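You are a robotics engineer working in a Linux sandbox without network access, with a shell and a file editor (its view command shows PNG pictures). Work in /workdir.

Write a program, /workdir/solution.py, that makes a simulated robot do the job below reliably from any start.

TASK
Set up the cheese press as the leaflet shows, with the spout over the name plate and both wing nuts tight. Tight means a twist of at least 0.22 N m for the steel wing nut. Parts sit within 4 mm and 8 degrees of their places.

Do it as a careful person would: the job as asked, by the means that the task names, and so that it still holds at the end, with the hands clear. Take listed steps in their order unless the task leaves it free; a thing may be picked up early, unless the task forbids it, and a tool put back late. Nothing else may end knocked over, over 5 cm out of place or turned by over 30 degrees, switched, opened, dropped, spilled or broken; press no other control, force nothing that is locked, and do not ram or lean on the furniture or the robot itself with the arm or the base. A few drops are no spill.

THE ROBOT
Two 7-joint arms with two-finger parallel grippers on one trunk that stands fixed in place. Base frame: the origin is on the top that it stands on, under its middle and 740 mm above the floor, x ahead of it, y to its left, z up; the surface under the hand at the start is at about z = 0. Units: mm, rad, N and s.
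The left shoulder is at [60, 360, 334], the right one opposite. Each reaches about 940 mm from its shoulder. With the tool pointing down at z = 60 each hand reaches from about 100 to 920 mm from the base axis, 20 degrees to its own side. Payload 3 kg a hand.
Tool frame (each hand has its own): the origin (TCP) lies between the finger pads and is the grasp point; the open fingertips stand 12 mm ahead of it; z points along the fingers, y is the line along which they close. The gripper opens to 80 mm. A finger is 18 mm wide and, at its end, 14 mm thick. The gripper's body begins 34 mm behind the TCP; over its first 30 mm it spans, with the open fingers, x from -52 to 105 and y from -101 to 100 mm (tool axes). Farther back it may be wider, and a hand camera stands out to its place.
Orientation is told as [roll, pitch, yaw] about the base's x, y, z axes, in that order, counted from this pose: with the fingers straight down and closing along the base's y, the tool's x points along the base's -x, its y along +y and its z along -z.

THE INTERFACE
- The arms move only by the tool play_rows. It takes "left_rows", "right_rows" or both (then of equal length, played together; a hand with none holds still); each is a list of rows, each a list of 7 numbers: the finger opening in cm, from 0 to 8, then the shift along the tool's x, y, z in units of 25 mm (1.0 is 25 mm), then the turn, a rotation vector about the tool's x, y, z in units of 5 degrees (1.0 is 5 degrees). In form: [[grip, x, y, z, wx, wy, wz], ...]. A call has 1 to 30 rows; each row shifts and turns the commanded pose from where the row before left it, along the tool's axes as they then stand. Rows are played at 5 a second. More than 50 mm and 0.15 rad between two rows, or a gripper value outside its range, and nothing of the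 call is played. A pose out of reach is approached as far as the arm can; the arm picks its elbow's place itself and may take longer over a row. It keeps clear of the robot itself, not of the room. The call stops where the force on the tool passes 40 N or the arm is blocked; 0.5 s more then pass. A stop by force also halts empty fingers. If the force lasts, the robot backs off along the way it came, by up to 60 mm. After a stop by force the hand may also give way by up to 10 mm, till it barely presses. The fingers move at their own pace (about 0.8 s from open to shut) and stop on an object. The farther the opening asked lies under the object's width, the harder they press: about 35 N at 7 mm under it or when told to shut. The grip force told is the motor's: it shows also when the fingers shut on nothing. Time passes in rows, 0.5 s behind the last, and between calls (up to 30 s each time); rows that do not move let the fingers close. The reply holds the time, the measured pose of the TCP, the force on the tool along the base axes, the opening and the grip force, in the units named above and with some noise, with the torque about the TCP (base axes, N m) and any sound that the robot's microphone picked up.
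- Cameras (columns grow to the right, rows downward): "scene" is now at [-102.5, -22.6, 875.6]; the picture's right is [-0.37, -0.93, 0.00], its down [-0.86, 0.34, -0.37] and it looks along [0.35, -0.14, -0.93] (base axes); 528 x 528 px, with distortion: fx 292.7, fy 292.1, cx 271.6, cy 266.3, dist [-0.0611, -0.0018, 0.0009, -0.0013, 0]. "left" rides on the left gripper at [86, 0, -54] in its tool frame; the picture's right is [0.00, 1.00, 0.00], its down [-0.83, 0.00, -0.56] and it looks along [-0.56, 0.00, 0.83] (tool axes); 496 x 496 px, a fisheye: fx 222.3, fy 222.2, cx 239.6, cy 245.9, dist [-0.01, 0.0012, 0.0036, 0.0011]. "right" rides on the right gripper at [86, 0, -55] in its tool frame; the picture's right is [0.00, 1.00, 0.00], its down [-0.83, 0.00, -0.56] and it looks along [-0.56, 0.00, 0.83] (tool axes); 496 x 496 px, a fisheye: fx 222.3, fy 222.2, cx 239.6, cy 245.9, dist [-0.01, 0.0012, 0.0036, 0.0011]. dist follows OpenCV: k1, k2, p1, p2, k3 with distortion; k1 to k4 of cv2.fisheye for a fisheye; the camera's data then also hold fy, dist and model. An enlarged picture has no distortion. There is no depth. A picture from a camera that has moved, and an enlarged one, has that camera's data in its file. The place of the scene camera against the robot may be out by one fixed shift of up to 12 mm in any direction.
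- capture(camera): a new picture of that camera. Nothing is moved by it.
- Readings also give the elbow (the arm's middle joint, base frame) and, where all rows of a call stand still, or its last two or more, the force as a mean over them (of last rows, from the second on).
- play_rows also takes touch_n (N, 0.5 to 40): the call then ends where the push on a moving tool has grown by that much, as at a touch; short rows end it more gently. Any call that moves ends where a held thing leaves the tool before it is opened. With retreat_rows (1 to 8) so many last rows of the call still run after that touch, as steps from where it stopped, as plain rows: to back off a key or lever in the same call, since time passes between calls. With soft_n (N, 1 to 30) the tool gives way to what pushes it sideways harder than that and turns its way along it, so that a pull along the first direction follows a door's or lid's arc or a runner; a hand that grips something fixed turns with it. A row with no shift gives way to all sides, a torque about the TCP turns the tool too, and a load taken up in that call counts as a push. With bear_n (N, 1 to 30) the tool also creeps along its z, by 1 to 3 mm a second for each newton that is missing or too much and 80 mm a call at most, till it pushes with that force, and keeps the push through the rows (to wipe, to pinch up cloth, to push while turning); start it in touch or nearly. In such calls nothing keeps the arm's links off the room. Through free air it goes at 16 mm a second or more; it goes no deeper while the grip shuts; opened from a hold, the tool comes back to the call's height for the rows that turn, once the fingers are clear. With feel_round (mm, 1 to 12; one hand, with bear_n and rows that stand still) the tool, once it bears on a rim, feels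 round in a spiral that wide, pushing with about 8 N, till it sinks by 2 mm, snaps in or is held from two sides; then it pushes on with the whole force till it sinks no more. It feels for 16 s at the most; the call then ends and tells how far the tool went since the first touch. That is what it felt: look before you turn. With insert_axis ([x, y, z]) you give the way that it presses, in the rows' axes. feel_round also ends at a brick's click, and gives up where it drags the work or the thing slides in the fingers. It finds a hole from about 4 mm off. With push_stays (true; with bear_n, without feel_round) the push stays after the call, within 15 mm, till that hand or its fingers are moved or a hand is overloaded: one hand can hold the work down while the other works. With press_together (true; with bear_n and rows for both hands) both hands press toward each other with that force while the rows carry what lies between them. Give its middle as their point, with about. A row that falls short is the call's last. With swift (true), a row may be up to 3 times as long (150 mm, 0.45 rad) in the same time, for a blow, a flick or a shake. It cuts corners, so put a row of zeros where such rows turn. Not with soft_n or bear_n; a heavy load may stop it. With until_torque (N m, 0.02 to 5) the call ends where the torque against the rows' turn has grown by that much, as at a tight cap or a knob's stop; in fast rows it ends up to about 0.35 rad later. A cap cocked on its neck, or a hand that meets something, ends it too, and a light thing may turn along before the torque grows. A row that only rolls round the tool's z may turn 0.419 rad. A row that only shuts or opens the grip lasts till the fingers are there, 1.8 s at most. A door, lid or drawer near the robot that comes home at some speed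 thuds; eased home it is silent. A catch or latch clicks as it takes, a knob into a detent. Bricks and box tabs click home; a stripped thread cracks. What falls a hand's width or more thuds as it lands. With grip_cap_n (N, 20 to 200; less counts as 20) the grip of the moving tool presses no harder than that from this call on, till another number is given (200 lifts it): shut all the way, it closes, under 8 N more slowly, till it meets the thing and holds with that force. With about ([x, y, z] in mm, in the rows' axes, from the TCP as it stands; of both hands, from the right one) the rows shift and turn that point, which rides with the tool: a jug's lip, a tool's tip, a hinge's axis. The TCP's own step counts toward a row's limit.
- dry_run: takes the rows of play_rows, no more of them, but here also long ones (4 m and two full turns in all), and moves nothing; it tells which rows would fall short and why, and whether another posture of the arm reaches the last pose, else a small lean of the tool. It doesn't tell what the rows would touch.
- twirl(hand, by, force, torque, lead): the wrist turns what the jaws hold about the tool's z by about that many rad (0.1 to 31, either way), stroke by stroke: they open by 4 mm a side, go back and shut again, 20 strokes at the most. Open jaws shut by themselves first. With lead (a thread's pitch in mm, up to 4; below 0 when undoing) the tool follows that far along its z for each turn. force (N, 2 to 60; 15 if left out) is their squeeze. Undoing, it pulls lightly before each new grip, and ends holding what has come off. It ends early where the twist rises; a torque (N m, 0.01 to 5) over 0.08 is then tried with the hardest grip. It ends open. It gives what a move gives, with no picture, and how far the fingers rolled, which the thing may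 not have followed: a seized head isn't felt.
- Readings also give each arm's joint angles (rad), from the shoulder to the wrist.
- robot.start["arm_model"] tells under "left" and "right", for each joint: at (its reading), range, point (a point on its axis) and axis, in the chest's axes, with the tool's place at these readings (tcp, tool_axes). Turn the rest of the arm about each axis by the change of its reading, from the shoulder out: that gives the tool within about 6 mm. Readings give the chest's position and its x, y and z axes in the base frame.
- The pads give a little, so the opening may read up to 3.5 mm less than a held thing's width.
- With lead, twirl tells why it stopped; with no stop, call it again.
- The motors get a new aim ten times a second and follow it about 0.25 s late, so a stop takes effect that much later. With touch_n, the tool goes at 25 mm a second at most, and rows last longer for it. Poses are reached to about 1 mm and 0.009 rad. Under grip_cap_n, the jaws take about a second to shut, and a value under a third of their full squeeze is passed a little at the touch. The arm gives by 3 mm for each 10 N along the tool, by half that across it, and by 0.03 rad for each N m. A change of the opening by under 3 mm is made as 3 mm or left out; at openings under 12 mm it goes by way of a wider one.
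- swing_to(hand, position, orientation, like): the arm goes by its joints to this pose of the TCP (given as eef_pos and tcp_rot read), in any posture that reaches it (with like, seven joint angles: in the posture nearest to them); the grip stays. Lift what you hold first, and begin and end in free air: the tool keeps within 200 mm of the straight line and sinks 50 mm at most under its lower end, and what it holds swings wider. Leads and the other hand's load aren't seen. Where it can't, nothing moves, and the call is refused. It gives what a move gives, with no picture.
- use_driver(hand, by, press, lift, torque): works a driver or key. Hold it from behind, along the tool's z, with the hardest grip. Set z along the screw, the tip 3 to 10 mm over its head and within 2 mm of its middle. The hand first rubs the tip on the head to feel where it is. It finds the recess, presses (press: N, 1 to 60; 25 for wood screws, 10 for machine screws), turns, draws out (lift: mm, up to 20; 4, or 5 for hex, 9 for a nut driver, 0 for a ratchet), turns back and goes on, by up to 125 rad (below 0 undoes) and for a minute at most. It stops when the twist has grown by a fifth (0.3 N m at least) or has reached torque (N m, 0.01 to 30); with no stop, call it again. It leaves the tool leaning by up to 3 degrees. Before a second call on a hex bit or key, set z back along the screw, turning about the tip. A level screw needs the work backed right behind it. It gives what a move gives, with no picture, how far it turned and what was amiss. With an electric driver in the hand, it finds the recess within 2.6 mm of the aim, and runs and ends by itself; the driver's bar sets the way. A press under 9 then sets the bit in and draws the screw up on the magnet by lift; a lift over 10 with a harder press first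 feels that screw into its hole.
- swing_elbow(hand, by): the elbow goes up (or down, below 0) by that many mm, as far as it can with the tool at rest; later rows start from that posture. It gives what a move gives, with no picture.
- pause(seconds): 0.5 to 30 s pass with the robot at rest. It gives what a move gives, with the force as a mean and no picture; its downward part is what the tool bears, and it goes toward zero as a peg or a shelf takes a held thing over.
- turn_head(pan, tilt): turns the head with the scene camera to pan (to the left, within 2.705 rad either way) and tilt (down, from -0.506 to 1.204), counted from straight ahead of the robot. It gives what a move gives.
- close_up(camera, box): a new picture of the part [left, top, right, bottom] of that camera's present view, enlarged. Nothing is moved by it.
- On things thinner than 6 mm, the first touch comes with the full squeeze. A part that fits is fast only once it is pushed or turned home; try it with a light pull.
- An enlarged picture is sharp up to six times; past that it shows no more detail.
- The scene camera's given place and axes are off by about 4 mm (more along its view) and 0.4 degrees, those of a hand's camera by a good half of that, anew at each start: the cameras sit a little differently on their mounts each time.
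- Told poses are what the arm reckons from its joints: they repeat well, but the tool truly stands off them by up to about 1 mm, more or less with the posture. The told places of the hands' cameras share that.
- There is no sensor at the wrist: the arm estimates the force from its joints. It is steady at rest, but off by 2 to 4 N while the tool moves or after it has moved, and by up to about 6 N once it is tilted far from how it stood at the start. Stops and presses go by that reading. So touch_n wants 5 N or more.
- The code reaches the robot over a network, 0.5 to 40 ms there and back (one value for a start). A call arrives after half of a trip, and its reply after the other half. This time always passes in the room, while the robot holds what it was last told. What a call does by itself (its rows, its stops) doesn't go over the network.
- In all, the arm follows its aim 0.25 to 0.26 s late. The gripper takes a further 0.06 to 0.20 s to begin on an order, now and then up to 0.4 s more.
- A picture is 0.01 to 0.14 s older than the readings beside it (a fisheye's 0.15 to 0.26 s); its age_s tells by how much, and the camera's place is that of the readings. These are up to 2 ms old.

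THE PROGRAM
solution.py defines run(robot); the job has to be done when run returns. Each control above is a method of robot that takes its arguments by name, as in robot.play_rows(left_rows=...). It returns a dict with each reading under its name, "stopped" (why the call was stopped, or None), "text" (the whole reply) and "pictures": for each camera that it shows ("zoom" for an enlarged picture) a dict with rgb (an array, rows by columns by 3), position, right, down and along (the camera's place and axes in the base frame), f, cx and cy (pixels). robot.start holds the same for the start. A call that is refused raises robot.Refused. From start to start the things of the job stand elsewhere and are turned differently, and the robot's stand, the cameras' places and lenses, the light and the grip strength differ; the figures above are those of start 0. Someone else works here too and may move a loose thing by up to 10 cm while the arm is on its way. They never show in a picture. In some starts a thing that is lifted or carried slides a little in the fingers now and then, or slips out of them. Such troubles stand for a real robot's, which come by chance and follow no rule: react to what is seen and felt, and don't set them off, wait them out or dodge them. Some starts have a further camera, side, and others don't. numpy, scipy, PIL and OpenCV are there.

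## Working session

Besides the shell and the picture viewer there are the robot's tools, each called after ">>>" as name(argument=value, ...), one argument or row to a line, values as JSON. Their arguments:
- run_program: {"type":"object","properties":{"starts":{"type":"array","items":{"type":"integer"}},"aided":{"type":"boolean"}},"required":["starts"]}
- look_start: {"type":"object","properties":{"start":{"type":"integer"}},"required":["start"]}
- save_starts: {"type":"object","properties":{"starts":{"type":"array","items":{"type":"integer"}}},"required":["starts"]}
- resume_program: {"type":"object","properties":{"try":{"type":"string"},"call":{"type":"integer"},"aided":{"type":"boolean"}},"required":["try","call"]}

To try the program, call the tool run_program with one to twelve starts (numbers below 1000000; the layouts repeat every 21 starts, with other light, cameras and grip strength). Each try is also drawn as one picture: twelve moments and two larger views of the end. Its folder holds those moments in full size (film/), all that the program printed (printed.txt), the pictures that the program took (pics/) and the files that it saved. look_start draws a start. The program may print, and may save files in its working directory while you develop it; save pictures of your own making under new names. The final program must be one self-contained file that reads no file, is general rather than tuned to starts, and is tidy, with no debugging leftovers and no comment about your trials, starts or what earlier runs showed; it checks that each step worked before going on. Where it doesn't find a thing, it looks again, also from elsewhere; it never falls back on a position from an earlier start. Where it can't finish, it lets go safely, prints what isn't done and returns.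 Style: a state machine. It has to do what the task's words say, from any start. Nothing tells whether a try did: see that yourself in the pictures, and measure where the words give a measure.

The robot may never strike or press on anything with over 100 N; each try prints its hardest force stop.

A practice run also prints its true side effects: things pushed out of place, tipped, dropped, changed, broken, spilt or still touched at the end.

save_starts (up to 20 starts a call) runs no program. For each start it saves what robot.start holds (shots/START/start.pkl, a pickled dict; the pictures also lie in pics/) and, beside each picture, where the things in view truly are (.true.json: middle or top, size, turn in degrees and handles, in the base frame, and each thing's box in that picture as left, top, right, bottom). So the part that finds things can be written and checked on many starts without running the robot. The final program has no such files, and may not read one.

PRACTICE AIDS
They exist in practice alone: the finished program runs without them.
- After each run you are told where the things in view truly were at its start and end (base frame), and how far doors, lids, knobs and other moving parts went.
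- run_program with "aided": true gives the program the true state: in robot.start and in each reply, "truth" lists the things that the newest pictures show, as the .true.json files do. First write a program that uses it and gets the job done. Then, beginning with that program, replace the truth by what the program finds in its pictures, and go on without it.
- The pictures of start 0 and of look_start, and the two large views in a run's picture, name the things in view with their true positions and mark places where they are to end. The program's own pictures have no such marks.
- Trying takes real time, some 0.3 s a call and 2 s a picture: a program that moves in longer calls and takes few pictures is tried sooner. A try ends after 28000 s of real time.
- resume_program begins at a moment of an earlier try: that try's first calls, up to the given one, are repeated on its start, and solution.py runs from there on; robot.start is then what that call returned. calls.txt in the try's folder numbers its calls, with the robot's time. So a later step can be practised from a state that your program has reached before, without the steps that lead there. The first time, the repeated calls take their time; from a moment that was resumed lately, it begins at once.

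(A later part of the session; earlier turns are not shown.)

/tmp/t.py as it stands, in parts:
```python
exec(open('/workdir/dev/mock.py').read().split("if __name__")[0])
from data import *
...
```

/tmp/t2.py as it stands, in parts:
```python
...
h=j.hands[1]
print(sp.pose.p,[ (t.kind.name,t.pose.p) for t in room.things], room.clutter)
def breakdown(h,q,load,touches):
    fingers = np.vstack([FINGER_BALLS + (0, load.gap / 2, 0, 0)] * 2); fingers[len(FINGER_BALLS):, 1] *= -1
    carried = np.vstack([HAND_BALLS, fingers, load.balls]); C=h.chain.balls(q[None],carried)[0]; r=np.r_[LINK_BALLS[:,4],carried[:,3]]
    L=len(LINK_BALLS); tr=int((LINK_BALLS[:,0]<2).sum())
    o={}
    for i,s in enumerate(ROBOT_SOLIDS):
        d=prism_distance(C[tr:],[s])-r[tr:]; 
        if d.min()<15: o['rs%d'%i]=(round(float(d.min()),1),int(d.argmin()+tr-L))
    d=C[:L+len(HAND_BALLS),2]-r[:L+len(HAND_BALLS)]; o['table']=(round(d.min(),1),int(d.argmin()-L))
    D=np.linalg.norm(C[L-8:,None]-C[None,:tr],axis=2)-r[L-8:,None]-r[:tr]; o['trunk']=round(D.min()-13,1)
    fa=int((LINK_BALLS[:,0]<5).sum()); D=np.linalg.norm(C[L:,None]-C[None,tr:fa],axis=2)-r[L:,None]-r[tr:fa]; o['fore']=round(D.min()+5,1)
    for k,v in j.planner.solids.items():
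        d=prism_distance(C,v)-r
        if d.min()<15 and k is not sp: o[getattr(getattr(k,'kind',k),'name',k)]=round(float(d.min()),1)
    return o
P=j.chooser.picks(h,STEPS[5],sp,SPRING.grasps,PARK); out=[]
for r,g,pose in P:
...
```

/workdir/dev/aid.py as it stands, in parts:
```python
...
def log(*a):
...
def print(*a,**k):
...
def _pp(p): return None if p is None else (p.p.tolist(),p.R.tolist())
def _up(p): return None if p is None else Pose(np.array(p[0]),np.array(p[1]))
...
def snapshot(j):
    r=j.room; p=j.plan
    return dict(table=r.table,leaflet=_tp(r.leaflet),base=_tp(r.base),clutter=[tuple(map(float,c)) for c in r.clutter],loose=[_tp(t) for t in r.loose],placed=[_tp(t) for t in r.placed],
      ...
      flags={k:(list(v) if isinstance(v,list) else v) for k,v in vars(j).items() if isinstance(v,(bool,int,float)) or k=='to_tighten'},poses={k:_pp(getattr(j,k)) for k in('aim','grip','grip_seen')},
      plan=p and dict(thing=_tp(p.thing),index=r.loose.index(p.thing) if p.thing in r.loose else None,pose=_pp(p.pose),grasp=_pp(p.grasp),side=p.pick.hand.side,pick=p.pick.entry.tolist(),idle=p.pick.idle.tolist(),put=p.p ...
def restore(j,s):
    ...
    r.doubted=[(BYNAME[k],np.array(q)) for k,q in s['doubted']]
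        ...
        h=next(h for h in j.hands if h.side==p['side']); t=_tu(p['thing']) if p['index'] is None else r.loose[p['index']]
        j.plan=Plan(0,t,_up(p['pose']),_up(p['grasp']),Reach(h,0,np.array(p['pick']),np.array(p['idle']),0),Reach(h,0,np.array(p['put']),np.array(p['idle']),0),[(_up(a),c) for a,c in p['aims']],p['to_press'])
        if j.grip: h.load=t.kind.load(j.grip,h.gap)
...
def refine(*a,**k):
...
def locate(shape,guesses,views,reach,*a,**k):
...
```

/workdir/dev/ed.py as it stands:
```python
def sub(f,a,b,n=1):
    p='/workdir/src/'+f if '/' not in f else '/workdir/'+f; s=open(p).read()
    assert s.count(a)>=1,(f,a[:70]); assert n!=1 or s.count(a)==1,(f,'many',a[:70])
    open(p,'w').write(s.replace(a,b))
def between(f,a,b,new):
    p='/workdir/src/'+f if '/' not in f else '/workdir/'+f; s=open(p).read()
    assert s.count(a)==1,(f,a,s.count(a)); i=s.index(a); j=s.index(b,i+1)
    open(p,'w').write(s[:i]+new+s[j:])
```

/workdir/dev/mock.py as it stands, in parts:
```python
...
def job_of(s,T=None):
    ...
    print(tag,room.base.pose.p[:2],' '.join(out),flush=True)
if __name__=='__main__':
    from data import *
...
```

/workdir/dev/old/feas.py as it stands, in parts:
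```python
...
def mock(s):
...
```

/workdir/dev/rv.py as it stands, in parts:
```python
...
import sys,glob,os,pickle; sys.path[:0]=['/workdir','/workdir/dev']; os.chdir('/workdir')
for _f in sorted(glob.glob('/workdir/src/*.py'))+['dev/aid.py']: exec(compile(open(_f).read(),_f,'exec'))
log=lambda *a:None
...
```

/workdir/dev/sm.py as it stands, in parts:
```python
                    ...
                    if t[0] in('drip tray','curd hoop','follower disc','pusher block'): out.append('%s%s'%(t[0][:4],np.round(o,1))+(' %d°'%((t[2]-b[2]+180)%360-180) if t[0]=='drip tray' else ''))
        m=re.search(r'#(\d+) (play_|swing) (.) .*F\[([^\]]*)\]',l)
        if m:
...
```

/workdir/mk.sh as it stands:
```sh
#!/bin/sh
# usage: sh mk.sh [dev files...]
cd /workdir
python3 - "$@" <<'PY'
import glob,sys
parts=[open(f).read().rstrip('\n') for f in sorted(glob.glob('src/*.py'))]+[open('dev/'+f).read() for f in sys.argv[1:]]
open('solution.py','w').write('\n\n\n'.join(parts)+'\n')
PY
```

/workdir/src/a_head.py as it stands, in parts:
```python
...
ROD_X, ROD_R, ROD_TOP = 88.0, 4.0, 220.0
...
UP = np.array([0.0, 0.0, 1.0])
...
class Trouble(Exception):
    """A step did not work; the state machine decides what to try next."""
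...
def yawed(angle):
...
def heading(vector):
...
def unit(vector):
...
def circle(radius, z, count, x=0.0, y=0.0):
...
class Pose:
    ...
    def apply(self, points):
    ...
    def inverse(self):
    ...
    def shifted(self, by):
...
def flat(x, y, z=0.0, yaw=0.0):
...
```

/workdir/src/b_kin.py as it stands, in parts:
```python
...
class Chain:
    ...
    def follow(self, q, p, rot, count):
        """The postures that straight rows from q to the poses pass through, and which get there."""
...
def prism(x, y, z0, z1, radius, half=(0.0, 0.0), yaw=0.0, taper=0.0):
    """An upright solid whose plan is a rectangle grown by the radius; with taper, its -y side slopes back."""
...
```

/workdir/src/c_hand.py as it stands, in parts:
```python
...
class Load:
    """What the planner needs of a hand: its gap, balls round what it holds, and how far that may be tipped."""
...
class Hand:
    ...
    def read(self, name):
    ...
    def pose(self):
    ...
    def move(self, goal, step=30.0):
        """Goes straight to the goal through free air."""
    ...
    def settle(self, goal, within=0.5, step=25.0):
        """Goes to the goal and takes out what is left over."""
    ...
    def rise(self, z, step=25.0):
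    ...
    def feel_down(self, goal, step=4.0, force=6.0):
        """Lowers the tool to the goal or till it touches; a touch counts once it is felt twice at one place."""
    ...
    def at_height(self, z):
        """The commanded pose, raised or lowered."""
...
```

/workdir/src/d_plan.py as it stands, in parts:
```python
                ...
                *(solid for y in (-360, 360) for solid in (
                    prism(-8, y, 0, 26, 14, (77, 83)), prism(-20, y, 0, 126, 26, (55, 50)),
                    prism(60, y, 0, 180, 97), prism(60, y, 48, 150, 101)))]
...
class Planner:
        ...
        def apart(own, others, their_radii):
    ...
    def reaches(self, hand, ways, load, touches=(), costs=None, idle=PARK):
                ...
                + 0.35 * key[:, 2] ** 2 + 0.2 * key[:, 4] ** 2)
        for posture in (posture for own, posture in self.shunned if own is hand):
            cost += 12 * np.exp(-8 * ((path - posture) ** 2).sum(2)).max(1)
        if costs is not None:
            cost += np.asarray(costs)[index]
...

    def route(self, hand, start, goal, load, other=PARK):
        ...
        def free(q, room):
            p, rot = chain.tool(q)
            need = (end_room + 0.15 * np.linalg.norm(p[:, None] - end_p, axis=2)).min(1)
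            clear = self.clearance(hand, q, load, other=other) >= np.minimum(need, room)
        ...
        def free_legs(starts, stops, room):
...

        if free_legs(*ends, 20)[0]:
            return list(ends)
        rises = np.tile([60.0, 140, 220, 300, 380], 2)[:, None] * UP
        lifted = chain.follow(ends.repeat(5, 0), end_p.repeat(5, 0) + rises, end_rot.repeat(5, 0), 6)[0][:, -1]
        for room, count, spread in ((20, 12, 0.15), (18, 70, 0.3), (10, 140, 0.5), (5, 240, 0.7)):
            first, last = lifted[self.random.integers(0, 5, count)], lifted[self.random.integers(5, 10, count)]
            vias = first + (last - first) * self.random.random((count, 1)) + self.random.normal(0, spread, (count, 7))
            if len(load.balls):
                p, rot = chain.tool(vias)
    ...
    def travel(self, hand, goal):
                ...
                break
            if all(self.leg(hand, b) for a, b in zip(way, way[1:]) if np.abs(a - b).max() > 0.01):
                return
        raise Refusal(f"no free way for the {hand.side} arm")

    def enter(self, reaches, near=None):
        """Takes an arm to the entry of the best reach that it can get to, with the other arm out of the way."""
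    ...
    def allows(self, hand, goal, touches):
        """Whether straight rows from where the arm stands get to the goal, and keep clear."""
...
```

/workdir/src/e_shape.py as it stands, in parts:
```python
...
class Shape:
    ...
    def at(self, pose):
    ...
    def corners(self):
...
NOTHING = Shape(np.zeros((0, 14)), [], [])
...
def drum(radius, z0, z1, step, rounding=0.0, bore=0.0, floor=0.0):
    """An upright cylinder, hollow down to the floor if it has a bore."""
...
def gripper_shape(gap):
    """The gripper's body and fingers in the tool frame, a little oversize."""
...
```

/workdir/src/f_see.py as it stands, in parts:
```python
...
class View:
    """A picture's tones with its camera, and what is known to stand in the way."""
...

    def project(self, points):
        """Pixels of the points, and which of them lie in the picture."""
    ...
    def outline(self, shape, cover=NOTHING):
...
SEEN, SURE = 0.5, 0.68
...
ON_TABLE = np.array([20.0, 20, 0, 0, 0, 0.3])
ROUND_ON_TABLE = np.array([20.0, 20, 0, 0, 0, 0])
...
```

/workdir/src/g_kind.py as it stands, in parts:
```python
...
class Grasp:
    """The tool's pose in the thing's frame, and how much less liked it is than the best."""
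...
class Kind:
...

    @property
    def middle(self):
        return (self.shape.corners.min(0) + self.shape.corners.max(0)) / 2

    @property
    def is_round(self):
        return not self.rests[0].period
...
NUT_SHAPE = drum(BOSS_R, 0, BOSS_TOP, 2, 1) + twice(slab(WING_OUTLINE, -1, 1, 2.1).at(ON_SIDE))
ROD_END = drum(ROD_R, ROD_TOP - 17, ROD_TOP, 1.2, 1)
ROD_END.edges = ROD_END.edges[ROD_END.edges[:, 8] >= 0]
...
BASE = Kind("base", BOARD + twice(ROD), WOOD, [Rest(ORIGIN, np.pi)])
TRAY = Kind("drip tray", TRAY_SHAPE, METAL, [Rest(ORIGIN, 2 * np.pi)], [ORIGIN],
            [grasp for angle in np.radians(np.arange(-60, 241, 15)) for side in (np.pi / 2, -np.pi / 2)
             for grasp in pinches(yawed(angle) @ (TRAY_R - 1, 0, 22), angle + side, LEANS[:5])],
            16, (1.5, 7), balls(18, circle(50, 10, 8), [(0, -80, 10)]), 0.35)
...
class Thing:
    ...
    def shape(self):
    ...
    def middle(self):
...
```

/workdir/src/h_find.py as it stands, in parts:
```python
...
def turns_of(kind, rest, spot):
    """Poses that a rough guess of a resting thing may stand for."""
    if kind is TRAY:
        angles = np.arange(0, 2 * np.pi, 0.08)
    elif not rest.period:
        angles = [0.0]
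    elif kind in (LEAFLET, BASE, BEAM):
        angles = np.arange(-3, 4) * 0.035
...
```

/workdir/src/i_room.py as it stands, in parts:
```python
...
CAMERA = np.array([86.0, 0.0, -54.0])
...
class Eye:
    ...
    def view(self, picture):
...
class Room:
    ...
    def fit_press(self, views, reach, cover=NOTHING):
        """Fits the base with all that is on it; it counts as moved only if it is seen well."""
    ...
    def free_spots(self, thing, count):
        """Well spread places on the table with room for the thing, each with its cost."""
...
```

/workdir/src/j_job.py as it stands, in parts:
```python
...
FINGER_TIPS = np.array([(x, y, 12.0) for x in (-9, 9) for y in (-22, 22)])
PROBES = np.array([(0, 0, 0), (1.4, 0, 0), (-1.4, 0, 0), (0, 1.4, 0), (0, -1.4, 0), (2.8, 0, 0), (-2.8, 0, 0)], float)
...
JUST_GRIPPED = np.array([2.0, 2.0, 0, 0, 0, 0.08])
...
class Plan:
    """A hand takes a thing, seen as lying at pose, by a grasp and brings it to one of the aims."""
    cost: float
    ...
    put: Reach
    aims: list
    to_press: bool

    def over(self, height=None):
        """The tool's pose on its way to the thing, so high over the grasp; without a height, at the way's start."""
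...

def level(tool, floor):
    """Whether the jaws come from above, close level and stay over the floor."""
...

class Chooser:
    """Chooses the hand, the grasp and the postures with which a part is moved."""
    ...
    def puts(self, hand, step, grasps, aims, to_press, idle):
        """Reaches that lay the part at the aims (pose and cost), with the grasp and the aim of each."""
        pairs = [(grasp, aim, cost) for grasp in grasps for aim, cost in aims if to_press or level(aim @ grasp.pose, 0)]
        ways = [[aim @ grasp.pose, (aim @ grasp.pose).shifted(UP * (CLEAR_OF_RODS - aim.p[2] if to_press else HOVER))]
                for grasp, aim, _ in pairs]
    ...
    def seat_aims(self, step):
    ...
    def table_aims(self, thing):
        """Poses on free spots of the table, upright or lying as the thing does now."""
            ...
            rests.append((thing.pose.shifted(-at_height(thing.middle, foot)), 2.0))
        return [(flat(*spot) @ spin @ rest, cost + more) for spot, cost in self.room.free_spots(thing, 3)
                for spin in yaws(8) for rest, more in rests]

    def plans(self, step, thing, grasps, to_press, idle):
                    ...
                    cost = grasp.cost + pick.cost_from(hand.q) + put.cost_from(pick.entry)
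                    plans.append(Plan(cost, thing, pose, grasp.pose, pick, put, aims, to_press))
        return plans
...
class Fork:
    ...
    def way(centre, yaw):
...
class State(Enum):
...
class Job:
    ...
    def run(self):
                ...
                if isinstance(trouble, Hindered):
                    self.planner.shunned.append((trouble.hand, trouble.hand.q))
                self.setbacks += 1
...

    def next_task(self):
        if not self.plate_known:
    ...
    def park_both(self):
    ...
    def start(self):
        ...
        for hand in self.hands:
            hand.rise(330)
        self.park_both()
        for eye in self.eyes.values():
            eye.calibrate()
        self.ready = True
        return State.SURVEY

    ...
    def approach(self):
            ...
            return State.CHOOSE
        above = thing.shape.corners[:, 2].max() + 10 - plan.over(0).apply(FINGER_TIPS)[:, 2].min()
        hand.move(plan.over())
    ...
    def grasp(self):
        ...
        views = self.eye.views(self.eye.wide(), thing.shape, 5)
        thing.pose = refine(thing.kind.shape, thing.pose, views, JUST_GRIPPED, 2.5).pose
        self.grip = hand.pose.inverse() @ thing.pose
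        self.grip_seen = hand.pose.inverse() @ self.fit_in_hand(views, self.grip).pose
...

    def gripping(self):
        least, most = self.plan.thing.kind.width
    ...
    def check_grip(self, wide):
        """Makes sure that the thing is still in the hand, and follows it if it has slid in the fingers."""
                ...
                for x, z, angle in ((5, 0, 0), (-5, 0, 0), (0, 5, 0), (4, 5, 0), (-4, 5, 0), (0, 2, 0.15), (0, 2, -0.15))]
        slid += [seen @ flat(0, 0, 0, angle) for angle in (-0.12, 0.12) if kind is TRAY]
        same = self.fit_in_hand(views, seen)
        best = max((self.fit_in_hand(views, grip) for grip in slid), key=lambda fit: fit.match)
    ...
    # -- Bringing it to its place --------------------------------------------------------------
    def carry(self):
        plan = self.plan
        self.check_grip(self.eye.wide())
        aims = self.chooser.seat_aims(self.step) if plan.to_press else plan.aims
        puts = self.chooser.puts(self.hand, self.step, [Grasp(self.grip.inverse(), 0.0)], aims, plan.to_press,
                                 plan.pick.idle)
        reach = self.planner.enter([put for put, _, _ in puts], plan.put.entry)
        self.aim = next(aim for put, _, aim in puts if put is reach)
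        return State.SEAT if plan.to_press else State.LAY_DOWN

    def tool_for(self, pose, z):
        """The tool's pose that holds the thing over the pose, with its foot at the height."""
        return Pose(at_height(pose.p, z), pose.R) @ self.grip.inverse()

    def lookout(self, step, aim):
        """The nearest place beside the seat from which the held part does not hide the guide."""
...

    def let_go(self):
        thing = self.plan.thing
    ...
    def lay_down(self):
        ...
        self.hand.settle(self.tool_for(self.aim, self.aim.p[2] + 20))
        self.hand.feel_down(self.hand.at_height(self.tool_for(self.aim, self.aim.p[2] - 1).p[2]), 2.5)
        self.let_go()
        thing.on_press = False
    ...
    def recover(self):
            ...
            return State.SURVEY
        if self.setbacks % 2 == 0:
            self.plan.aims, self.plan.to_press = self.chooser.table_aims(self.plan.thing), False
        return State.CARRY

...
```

```bash
cd /workdir && grep "=plan spring" runs/035_start2/log.txt | cut -c1-170; cat > /tmp/t3.py <<'E'
exec(open('/workdir/dev/mock.py').read().split("if __name__")[0])
j=job_of(2); h=j.hands[1]; j.planner.solids={}
src=open('/tmp/t2.py').read(); sp=None; exec(src[src.index('def breakdown'):src.index('P=j.chooser')].replace('<15','<30'))
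import re
l=[l for l in open('runs/035_start2/log.txt') if l.startswith('=plan spring')][1]
q=np.array(re.findall(r'\[([^\]]*)\]',l)[1].split(),float); P=h.chain.pose(q); print(P.p,P.R[:,2])
for z in (114,96,60,26):
    qq=h.chain.follow(q[None],at_height(P.p,z)[None],P.R[None],4)[0][0,-1]; print(z,qq,breakdown(h,qq,Load(34),()))
E
python3 /tmp/t3.py | sed 's/np.float64//g'
```

```text
=plan spring right cost 5.4 (1.8 0.7) press grasp [ 8.  0. 25.] lean 0.80 [-1.09 -0.11 -0.    2.92 -0.03  1.14 -0.02] [ 0.62  0.27 -0.    1.85  0.07  1.82  0.09]
=plan spring right cost 9.6 (5.9 0.7) press grasp [ 8.  0. 25.] lean 0.80 [ 2.26 -0.16 -0.01  2.98 -0.5   1.07 -0.21] [ 1.18 -0.12  0.    2.36 -0.27  1.66 -0.3 ]
=plan spring right cost 10.0 (6.1 0.8) press grasp [ 8.  0. 25.] lean 0.80 [ 2.8  -0.18 -0.58  2.97 -0.6   1.12 -0.14] [ 1.59 -0.15 -0.39  2.37 -0.3   1.68 -0.25]
=plan spring right cost 10.1 (6.4 0.7) press grasp [ 8.  0. 25.] lean 0.80 [ 1.68 -0.2   0.63  2.99 -0.38  1.03 -0.31] [ 1.18 -0.13  0.    2.37 -0.27  1.66 -0.29]
=plan spring right cost 11.8 (7.9 1.5) press grasp [ 7.  0. 27.] lean 0.55 [ 0.68 -0.62  1.21  2.99  0.81  1.21 -0.26] [ 0.61 -0.29  0.38  2.46  0.06  1.5  -0.11]
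[   4.54 -185.56  114.59] [ 0.69 -0.19 -0.7 ]
114 [ 2.26 -0.16 -0.01  2.98 -0.5   1.07 -0.21] {'rs10': (12.7, 20), 'rs12': (26.3, 27), 'table': ((110.1), 34), 'trunk': (66.0), 'fore': (41.9)}
96 [ 2.25 -0.07 -0.01  2.97 -0.53  1.   -0.17] {'rs0': (28.7, 14), 'rs10': (8.3, 27), 'rs12': (26.3, 27), 'table': ((92.1), 34), 'trunk': (73.4), 'fore': (43.5)}
60 [ 2.24  0.1  -0.03  2.94 -0.61  0.88 -0.09] {'rs0': (20.9, 0), 'rs10': (6.3, 27), 'rs12': (26.3, 27), 'table': ((56.1), 34), 'trunk': (85.8), 'fore': (47.2)}
26 [ 2.23  0.26 -0.04  2.89 -0.68  0.78 -0.  ] {'rs0': (20.4, 1), 'rs9': (12.7, 20), 'rs10': (6.3, 27), 'rs12': (26.3, 27), 'table': ((22.1), 34), 'trunk': (80.2), 'fore': (51.1)}
```

```bash
cd /workdir && cat > /tmp/e.py <<'E'
exec(open('/workdir/dev/ed.py').read())
sub('d_plan.py','prism(-20, y, 0, 126, 26, (55, 50))','prism(-20, y, 0, 138, 34, (55, 50))')
sub('d_plan.py','''        for posture in (posture for own, posture in self.shunned if own is hand):
            cost += 12 * np.exp(-8 * ((path - posture) ** 2).sum(2)).max(1)
''','''        for pose in (pose for own, pose in self.shunned if own is hand):
            away = (((p - pose.p) / 90) ** 2).sum(2) + 12 * ((rot - pose.R) ** 2).sum((2, 3))
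            cost += 12 * np.exp(-away.min(1))[index]
''')
sub('j_job.py','self.planner.shunned.append((trouble.hand, trouble.hand.q))','self.planner.shunned.append((trouble.hand, trouble.hand.pose))')
sub('d_plan.py','need = (end_room + 0.15 * np.linalg.norm','need = (end_room + room ** 2 / 2700 * np.linalg.norm')
sub('d_plan.py','''        if free_legs(*ends, 20)[0]:
            return list(ends)
        rises''','''        rises''')
sub('d_plan.py','''(5, 240, 0.7)):
''','''(5, 240, 0.7)):
            if free_legs(*ends, room)[0]:
                return list(ends)
''')
sub('d_plan.py','''zip(way, way[1:]) if np.abs(a - b).max() > 0.01):
                return
''','''zip(way, way[1:]) if np.abs(a - b).max() > 0.01):
                return
            if np.abs(hand.q - goal).max() < 0.7 and hand.pose.apart(hand.chain.pose(goal))[0] < 5:
                return
''')
# start
sub('j_job.py','''            hand.rise(330)
        self.park_both()''','''            hand.rise(330)
            if hand.aim.p[0] > 520:
                hand.move(hand.aim.shifted(np.array([500 - hand.aim.p[0], 0, 0])))
        self.park_both()''')
sub('j_job.py','''        self.ready = True
''','''        self.ready, self.setbacks = True, 0
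''')
# table aims
sub('j_job.py','''        pairs = [(grasp, aim, cost) for grasp in grasps for aim, cost in aims if to_press or level(aim @ grasp.pose, 0)]
''','''        pairs = [(grasp, aim.shifted(UP * max(0, 2.5 - tip_height(aim @ grasp.pose))), cost)
                 for grasp in grasps for aim, cost in aims if to_press or level(aim @ grasp.pose, -6, 0.3)]
''')
between('j_job.py','def level(tool, floor):','class Chooser:','''def tip_height(tool):
    return tool.apply(FINGER_TIPS)[:, 2].min()


def level(tool, floor, slant=0.15):
    """Whether the jaws come from above, close level and stay over the floor."""
    return abs(tool.R[2, 1]) < slant and tool.R[2, 2] < -0.3 and tip_height(tool) > floor + 0.3


''')
sub('j_job.py','10 - plan.over(0).apply(FINGER_TIPS)[:, 2].min()','10 - tip_height(plan.over(0))')
sub('j_job.py','''        return [(flat(*spot) @ spin @ rest, cost + more) for spot, cost in self.room.free_spots(thing, 3)
                for spin in yaws(8) for rest, more in rests]''','''        spots = self.room.free_spots(thing, 3)
        if thing not in self.room.loose and not thing.on_press:
            spots.append((thing.middle[:2], 6.0))
        return [(flat(*spot) @ spin @ rest, cost + more) for spot, cost in spots
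                for spin in yaws(8) for rest, more in rests]''')
# grasp
sub('j_job.py','''        thing.pose = refine(thing.kind.shape, thing.pose, views, JUST_GRIPPED, 2.5).pose
''','''        fits = [refine(thing.kind.shape, self.swivelled(thing.pose, 2 * k), views, JUST_GRIPPED, 2.5)
                for k in (0, -1, 1, -2, 2, -3, 3)]
        thing.pose = max(fits, key=lambda fit: fit.match - 0.1 * fit.pose.apart(thing.pose)[1]).pose
''')
sub('j_job.py','''    def gripping(self):''','''    def swivelled(self, pose, by):
        """The held thing's pose if it has turned between the jaws, so that its outer parts moved by so much."""
        pivot = flat(*self.hand.pose.p)
        return pivot @ flat(0, 0, 0, by / self.plan.thing.kind.size) @ pivot.inverse() @ pose

    def gripping(self):''')
sub('j_job.py','''        slid += [seen @ flat(0, 0, 0, angle) for angle in (-0.12, 0.12) if kind is TRAY]
''','''        if kind is TRAY:
            tool = self.hand.pose
            slid += [seen @ flat(0, 0, 0, angle) for angle in (-0.12, 0.12)]
            slid += [tool.inverse() @ self.swivelled(tool @ seen, by) for by in (-6, -3, 3, 6)]
''')
# carry
between('j_job.py','    def carry(self):','    def tool_for(','''    def carry(self):
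        """Takes the part over its seat; if that cannot be done as it is held, over a free spot of the table."""
        plan, chooser = self.plan, self.chooser
        self.check_grip(self.eye.wide())
        for to_press in (True, False) if plan.to_press else (False,):
            aims = chooser.seat_aims(self.step) if to_press else chooser.table_aims(plan.thing)
            puts = chooser.puts(self.hand, self.step, [Grasp(self.grip.inverse(), 0.0)], aims, to_press, plan.pick.idle)
            with suppress(Refusal):
                reach = self.planner.enter([put for put, _, _ in puts], plan.put.entry)
                self.aim = next(aim for put, _, aim in puts if put is reach)
                self.setbacks += to_press != plan.to_press
                return State.SEAT if to_press else State.LAY_DOWN
        raise Trouble(f"there is no way to put the {plan.thing.kind.name} down")

''')
sub('j_job.py','''    aims: list
''','')
sub('j_job.py','pick, put, aims, to_press))','pick, put, to_press))')
sub('j_job.py','by a grasp and brings it to one of the aims.','by a grasp and brings it to the press or to a better place.')
sub('j_job.py','''        if self.setbacks % 2 == 0:
            self.plan.aims, self.plan.to_press = self.chooser.table_aims(self.plan.thing), False
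''','''        self.plan.to_press &= self.setbacks % 2 == 1
''')
sub('j_job.py','self.plan.aims, self.plan.to_press = self.chooser.table_aims(self.plan.thing), False\n                self.carry()','self.plan.to_press = False\n                self.carry()')
# seat
between('j_job.py','    def lookout(self','    def let_go(self)','''    def lookouts(self, step, aim):
        """Two places beside the seat from which the held part does not hide the guide, and which look from two sides."""
        tool, guide = self.tool_for(aim, step.over + 8), step.guide.at(self.room.base.pose)
        cover = gripper_shape(self.hand.gap) + step.kind.shape.at(self.grip)
        shifts = np.vstack([circle(radius, 0, 8) for radius in (18, 30, 45)]) @ yawed(heading(tool.R[:, 1])).T
        eyes = tool.apply(CAMERA) + shifts
        shown = [guide.outline(eye, cover.at(tool.shifted(shift)))[3].sum() / guide.outline(eye, NOTHING)[3].sum()
                 for eye, shift in zip(eyes, shifts)]
        worth, rays = shown - np.linalg.norm(shifts, axis=1) / 300, unit(eyes - guide.corners.mean(0))
        places = []
        for _ in range(2):
            best = next((k for k in np.argsort(-worth) if self.planner.allows(self.hand, tool.shifted(shifts[k]), ())), None)
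            if best is None:
                return [tool]
            places.insert(0, tool.shifted(shifts[best]))
            worth += np.minimum(np.linalg.norm(rays - rays[best], axis=1), 0.45)
        return places

    def sight_guide(self, step, press, aim):
        """The base's pose as the step's guide shows it, and as the base itself does."""
        views = []
        for place in self.lookouts(step, aim) if step.on_rod else [self.tool_for(aim, step.over)]:
            self.hand.move(place, 20)
            wide = self.eye.wide()
            self.check_grip(wide)
            views += [view.behind(self.held) for view in self.eye.views(wide, step.guide.at(press), 8)]
        fit = locate(step.guide, [press], views, 5, ON_TABLE if len(step.turns) < 3 else ROUND_ON_TABLE)
        by_guide = fit.pose if fit.match > SEEN else press
        if step.on_rod:
            return by_guide, by_guide
        fit = locate(BASE.shape, [by_guide], [wide], 5, ON_TABLE, self.held + self.room.cover(self.room.base))
        return by_guide, fit.pose if fit.match > SURE and fit.pose.apart(by_guide)[0] < 4 else by_guide

    def seat(self):
        """Lines the part up with its guide by sight, and feels it down; tries beside that if it does not go in."""
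        step, hand, room = self.step, self.hand, self.room
        wide, place = self.eye.wide(), room.base.pose.inverse() @ self.aim
        self.check_grip(wide)
        if not room.fit_press([wide], 10, self.held):
            raise Trouble("the press is not where it was seen")
        press = room.base.pose
        for probe in PROBES:
            hand.move(self.tool_for(press @ place, self.foot))
            press, base = self.sight_guide(step, press, press @ place)
            self.aim = (press @ place).shifted(yawed(heading(hand.aim.R[:, 1]) + np.pi / 2) @ probe)
            hand.move(self.tool_for(self.aim, self.foot))
            hand.settle(self.tool_for(self.aim, step.over), 0.3)
            if self.let_in(step, (base @ place).p):
                self.let_go()
                return State.CHECK
            hand.rise(self.tool_for(self.aim, step.over).p[2], 10)
        raise Trouble(f"the {step.kind.name} does not go in")

    def let_in(self, step, centre):
        """Lowers the part into its guide; once it is in, the play of the guide is used to bring it to the centre."""
        for z, pace in ((step.through, 2.0), (step.low + 6, 5.0), (step.low, 2.0)):
            if z < self.foot:
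                shift = at_height(centre - self.aim.p, 0) * (z < step.through and not step.on_rod)
                shift *= min(1, 2 / (np.linalg.norm(shift) + 1e-9))
                self.aim, centre = self.aim.shifted(shift), centre if z == step.through else self.aim.p + shift
                self.hand.feel_down(self.hand.aim.shifted(shift + UP * (z - self.foot)), pace)
                foot = self.hand.pose.apply(self.grip.p)[2]
                if foot > z + 2:
                    return foot < step.high
        return True

''')
sub('j_job.py','''    def next_task(self):''','''    @property
    def foot(self):
        """The commanded height of the held thing's foot."""
        return self.hand.aim.apply(self.grip.p)[2]

    def next_task(self):''')
sub('f_see.py','''    def project(self, points):''','''    def behind(self, shape):
        """The same picture, with the shape in the way too."""
        return View(self.tone, self.camera, self.focal, self.centre, self.bend, self.cover + shape)

    def project(self, points):''')
sub('g_kind.py','ROD_END = drum(ROD_R, ROD_TOP - 17','ROD_END = drum(ROD_R - 0.1, ROD_TOP - 17')
sub('dev/aid.py',"aims=[(_pp(a),float(c)) for a,c in p.aims],","")
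sub('dev/aid.py',"[(_up(a),c) for a,c in p['aims']],","")
E
python3 /tmp/e.py && grep -n "let_in" -A14 src/j_job.py | sed -n '18,40p'
```

```text
546-        return True
547-
548-    def let_go(self):
549-        thing = self.plan.thing
```

```bash
cd /workdir && cat > /tmp/e.py <<'E'
exec(open('/workdir/dev/ed.py').read())
between('j_job.py','    def let_in(self','    def let_go(self)','''    def lower(self, z, pace):
        """Feels the part down till its foot is at the height; tells whether it got there."""
        if z < self.foot:
            self.hand.feel_down(self.hand.aim.shifted(UP * (z - self.foot)), pace)
        return self.hand.pose.apply(self.grip.p)[2] < z + 2

    def let_in(self, step, centre):
        """Lowers the part into its guide. Once it is in, the guide's play is used to bring it nearer to the centre."""
        if self.lower(step.through, 2.0):
            shift = at_height(centre - self.aim.p, 0)
            if not step.on_rod and np.linalg.norm(shift) > 0.5:
                shift *= min(1, 2 / np.linalg.norm(shift))
                self.aim = self.aim.shifted(shift)
                self.hand.move(self.hand.aim.shifted(shift))
            if self.lower(step.low + 6, 5.0):
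                self.lower(step.low, 2.0)
        return self.hand.pose.apply(self.grip.p)[2] < step.high

''')
sub('j_job.py','''        self.hand.feel_down(self.hand.at_height(self.tool_for(self.aim, self.aim.p[2] - 1).p[2]), 2.5)
''','''        self.lower(self.aim.p[2] - 1, 2.5)
''')
E
python3 /tmp/e.py; python3 /tmp/s.py | grep -v "\[\]$"; (python3 dev/mock.py 0 2 > /tmp/m0.txt & python3 dev/mock.py 1 2 > /tmp/m1.txt; wait); cat /tmp/m0.txt /tmp/m1.txt | sed 's/\/[0-9]*s//g'
```

```text
030_start43 [245.  74.] r5 r1 r11 r1 l5 l3 l4 l3 l7 F1 F1
030_start45 [366. 195.] l10 r1 r1 l3 l4 r4 r4 rRELAY7 l4 lRELAY8 l4 F1 F1
030_start48 [482. 424.] lRELAY11 l2 l1 l1 l1 l4 r3 l5 l4 l3 F1 F1
030_start52 [ 363. -135.] r4 l2 l7 l1 r12 r3 r4 r4 r4 F1 F1
030_start54 [373. 246.] l11 r1 r2 l4 l4 l3 r4 l3 r10 F1 F1
030_start57 [387. 276.] l6 l1 l2 r4 r5 l4 r6 l3 r6 F1 F2
029_start40 [219.  22.] l3 r1 l8 r1 l5 r3 l3 r4 l6 F1 F1
030_start29 [ 284. -100.] r5 l1 r9 l1 r5 l4 l5 r4 rRELAY18 r3 F1 F1
030_start35 [336. 162.] l5 r1 r1 l2 l7 l4 l4 l3 l4 F1 F1
030_start39 [ 234. -178.] l2 l1 r18 l2 l10 r4 l5 r3 r5 F6 F1
028_start23 [323. -91.] r2 l1 r1 l1 r5 r5 r13 l4 r6 F1 F1
028_start25 [ 325. -199.] l3 l2 r9 l1 r11 r4 r3 r4 r15 F1 F1
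029_start28 [372.  57.] l3 r2 l1 r1 r4 l3 l4 l3 l3 F1 F1
029_start32 [198. -12.] r4 l1 r8 l1 l4 r3 l4 l8 lRELAY14 l5 F1 F3
029_start34 [286. -72.] l2 l5 r1 l1 r10 r4 r9 r4 lRELAY7 l5 F1 F1
029_start37 [350. 180.] l6 r1 l2 l3 rRELAY16 r4 r3 r3 l3 l4 F1 F1
030_start26 [368. 265.] l7 r1 r1 l3 l7 l3 r3 l3 l12 F3 F1
030_start30 [ 351. -224.] r4 r3 r3 l1 r5 r4 r4 r6 r8 F1 F1
030_start38 [380. 171.] l3 r1 l1 r1 r9 r3 l3 l3 r12 F1 F1
```

```bash
cd /workdir && grep -ho "'[^']*\(sound\|heard\|click\|thud\|crack\)[^']*'" runs/035_start*/log.txt | sed 's/[0-9.]\+/N/g' | sort | uniq -c | head; for s in 1 4 9 10; do echo == $s; grep "^STATE tighten\|=stroke (0.07\|until_torque': 0.[45]" runs/035_start$s/log.txt | sed "s/.*T\[[^,]*,[^,]*, \([^]]*\)\] g\([0-9./]*\).*/T\1 g\2/; s/=stroke (0.07, \(0...\)) \(.*\) z \(.*\)/\1:\2 \3;/; s/STATE tighten.*/\n|/" | tr '\n' ' ' | sed 's/|/\n|/g' | sed 's/.*\(.\{230\}\)$/\1/'; echo; done
```

```text
      3 'heard: thud'
== 1
 
0.2/1 0.45:3.14 False 200.7; T0.11 g20.4/0 T0.12 g18.6/6 0.45:3.14 False 200.0; T0.26 g19.0/6 0.45:1.09 True 199.8; T-0.06 g22.8/3 0.55:0.15 False 199.8; T0.57 g21.2/16 0.45:0.05 True 199.8; T0.53 g20.6/17 0.55:-0.01 True 199.8;  
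e 202.5; T0.24 g17.6/4 0.45:0.10 False 202.5; T0.36 g18.6/10 0.45:0.41 True 202.4; T0.22 g18.6/8 0.55:0.15 True 202.4; T0.39 g19.2/11 0.55:0.18 True 202.3; T0.39 g18.8/9 0.55:1.38 True 202.1; T0.49 g16.0/25 0.55:0.07 True 202.1;  
| T0.91 g20.0/30 0.45:-0.02 True 199.3; T0.65 g20.8/15 0.55:0.02 True 199.3; 
== 4
 
:3.14 False 201.2; T0.11 g19.8/0 T0.1 g20.0/1 0.45:3.14 False 200.6; T0.07 g20.5/2 T0.1 g20.5/0 0.45:2.05 False 200.1; T0.0 g19.6/0 0.45:1.09 False 199.9; T0.39 g18.9/12 0.45:0.42 True 199.8; T0.62 g21.6/17 0.55:0.09 True 199.8;  
se 201.8; T0.25 g18.2/8 0.45:0.21 True 201.8; T0.28 g17.5/7 0.55:1.46 True 201.5; T0.32 g19.3/13 0.55:0.43 True 201.4; T0.46 g16.3/19 0.55:0.44 True 201.3; T0.46 g20.0/13 0.55:0.19 True 201.3; T0.1 g15.6/16 0.55:0.07 True 201.3;  
| T0.56 g21.4/18 0.45:-0.01 True 199.7; T0.71 g21.6/12 0.55:0.00 True 199.7; 
== 9
 
0.0/0 T0.0 g20.2/1 0.45:3.14 False 201.9; T0.06 g20.5/1 T0.02 g20.5/1 0.45:3.14 False 201.2; T0.0 g20.0/1 T0.0 g20.5/2 0.45:3.14 False 200.6; T0.17 g18.9/5 T0.4 g20.5/12 0.45:2.77 True 200.1; T0.58 g21.9/17 0.55:0.04 True 200.1;  
g19.3/6 T0.14 g19.8/7 0.45:3.15 False 202.7; T0.15 g18.9/8 0.45:0.93 True 202.5; T0.22 g15.6/23 0.55:0.69 True 202.4; T0.21 g18.9/10 0.55:0.33 True 202.3; T0.31 g18.9/12 0.55:0.45 True 202.2; T0.42 g17.7/16 0.55:0.14 True 202.2;  
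| T0.6 g21.2/20 0.45:0.03 True 201.0; T0.55 g21.4/18 0.55:0.01 True 201.0; 
== 10
 
.9; T0.1 g20.4/1 T0.2 g20.4/1 0.45:3.14 False 201.3; T0.13 g20.4/1 T0.06 g20.4/1 0.45:3.14 False 200.6; T0.08 g20.4/0 T0.29 g18.9/7 0.45:3.14 False 200.0; T0.33 g19.6/11 0.45:0.55 True 199.9; T0.61 g20.7/14 0.55:0.04 True 199.9;  
| T0.35 g18.1/9 T0.43 g18.1/10 0.45:3.01 False 198.8; T0.29 g20.7/5 0.45:1.15 True 198.6; T0.59 g21.5/17 0.55:0.04 True 198.6;  
| T0.81 g17.8/31 0.45:-0.03 True 200.9; T0.73 g21.1/15 0.55:0.08 True 200.8; 
```

```bash
cd /workdir && sh mk.sh aid.py && python3 -c "import solution" && python3 -m pyflakes solution.py 2>&1 | head
```

```text
python3.13: No module named pyflakes
```

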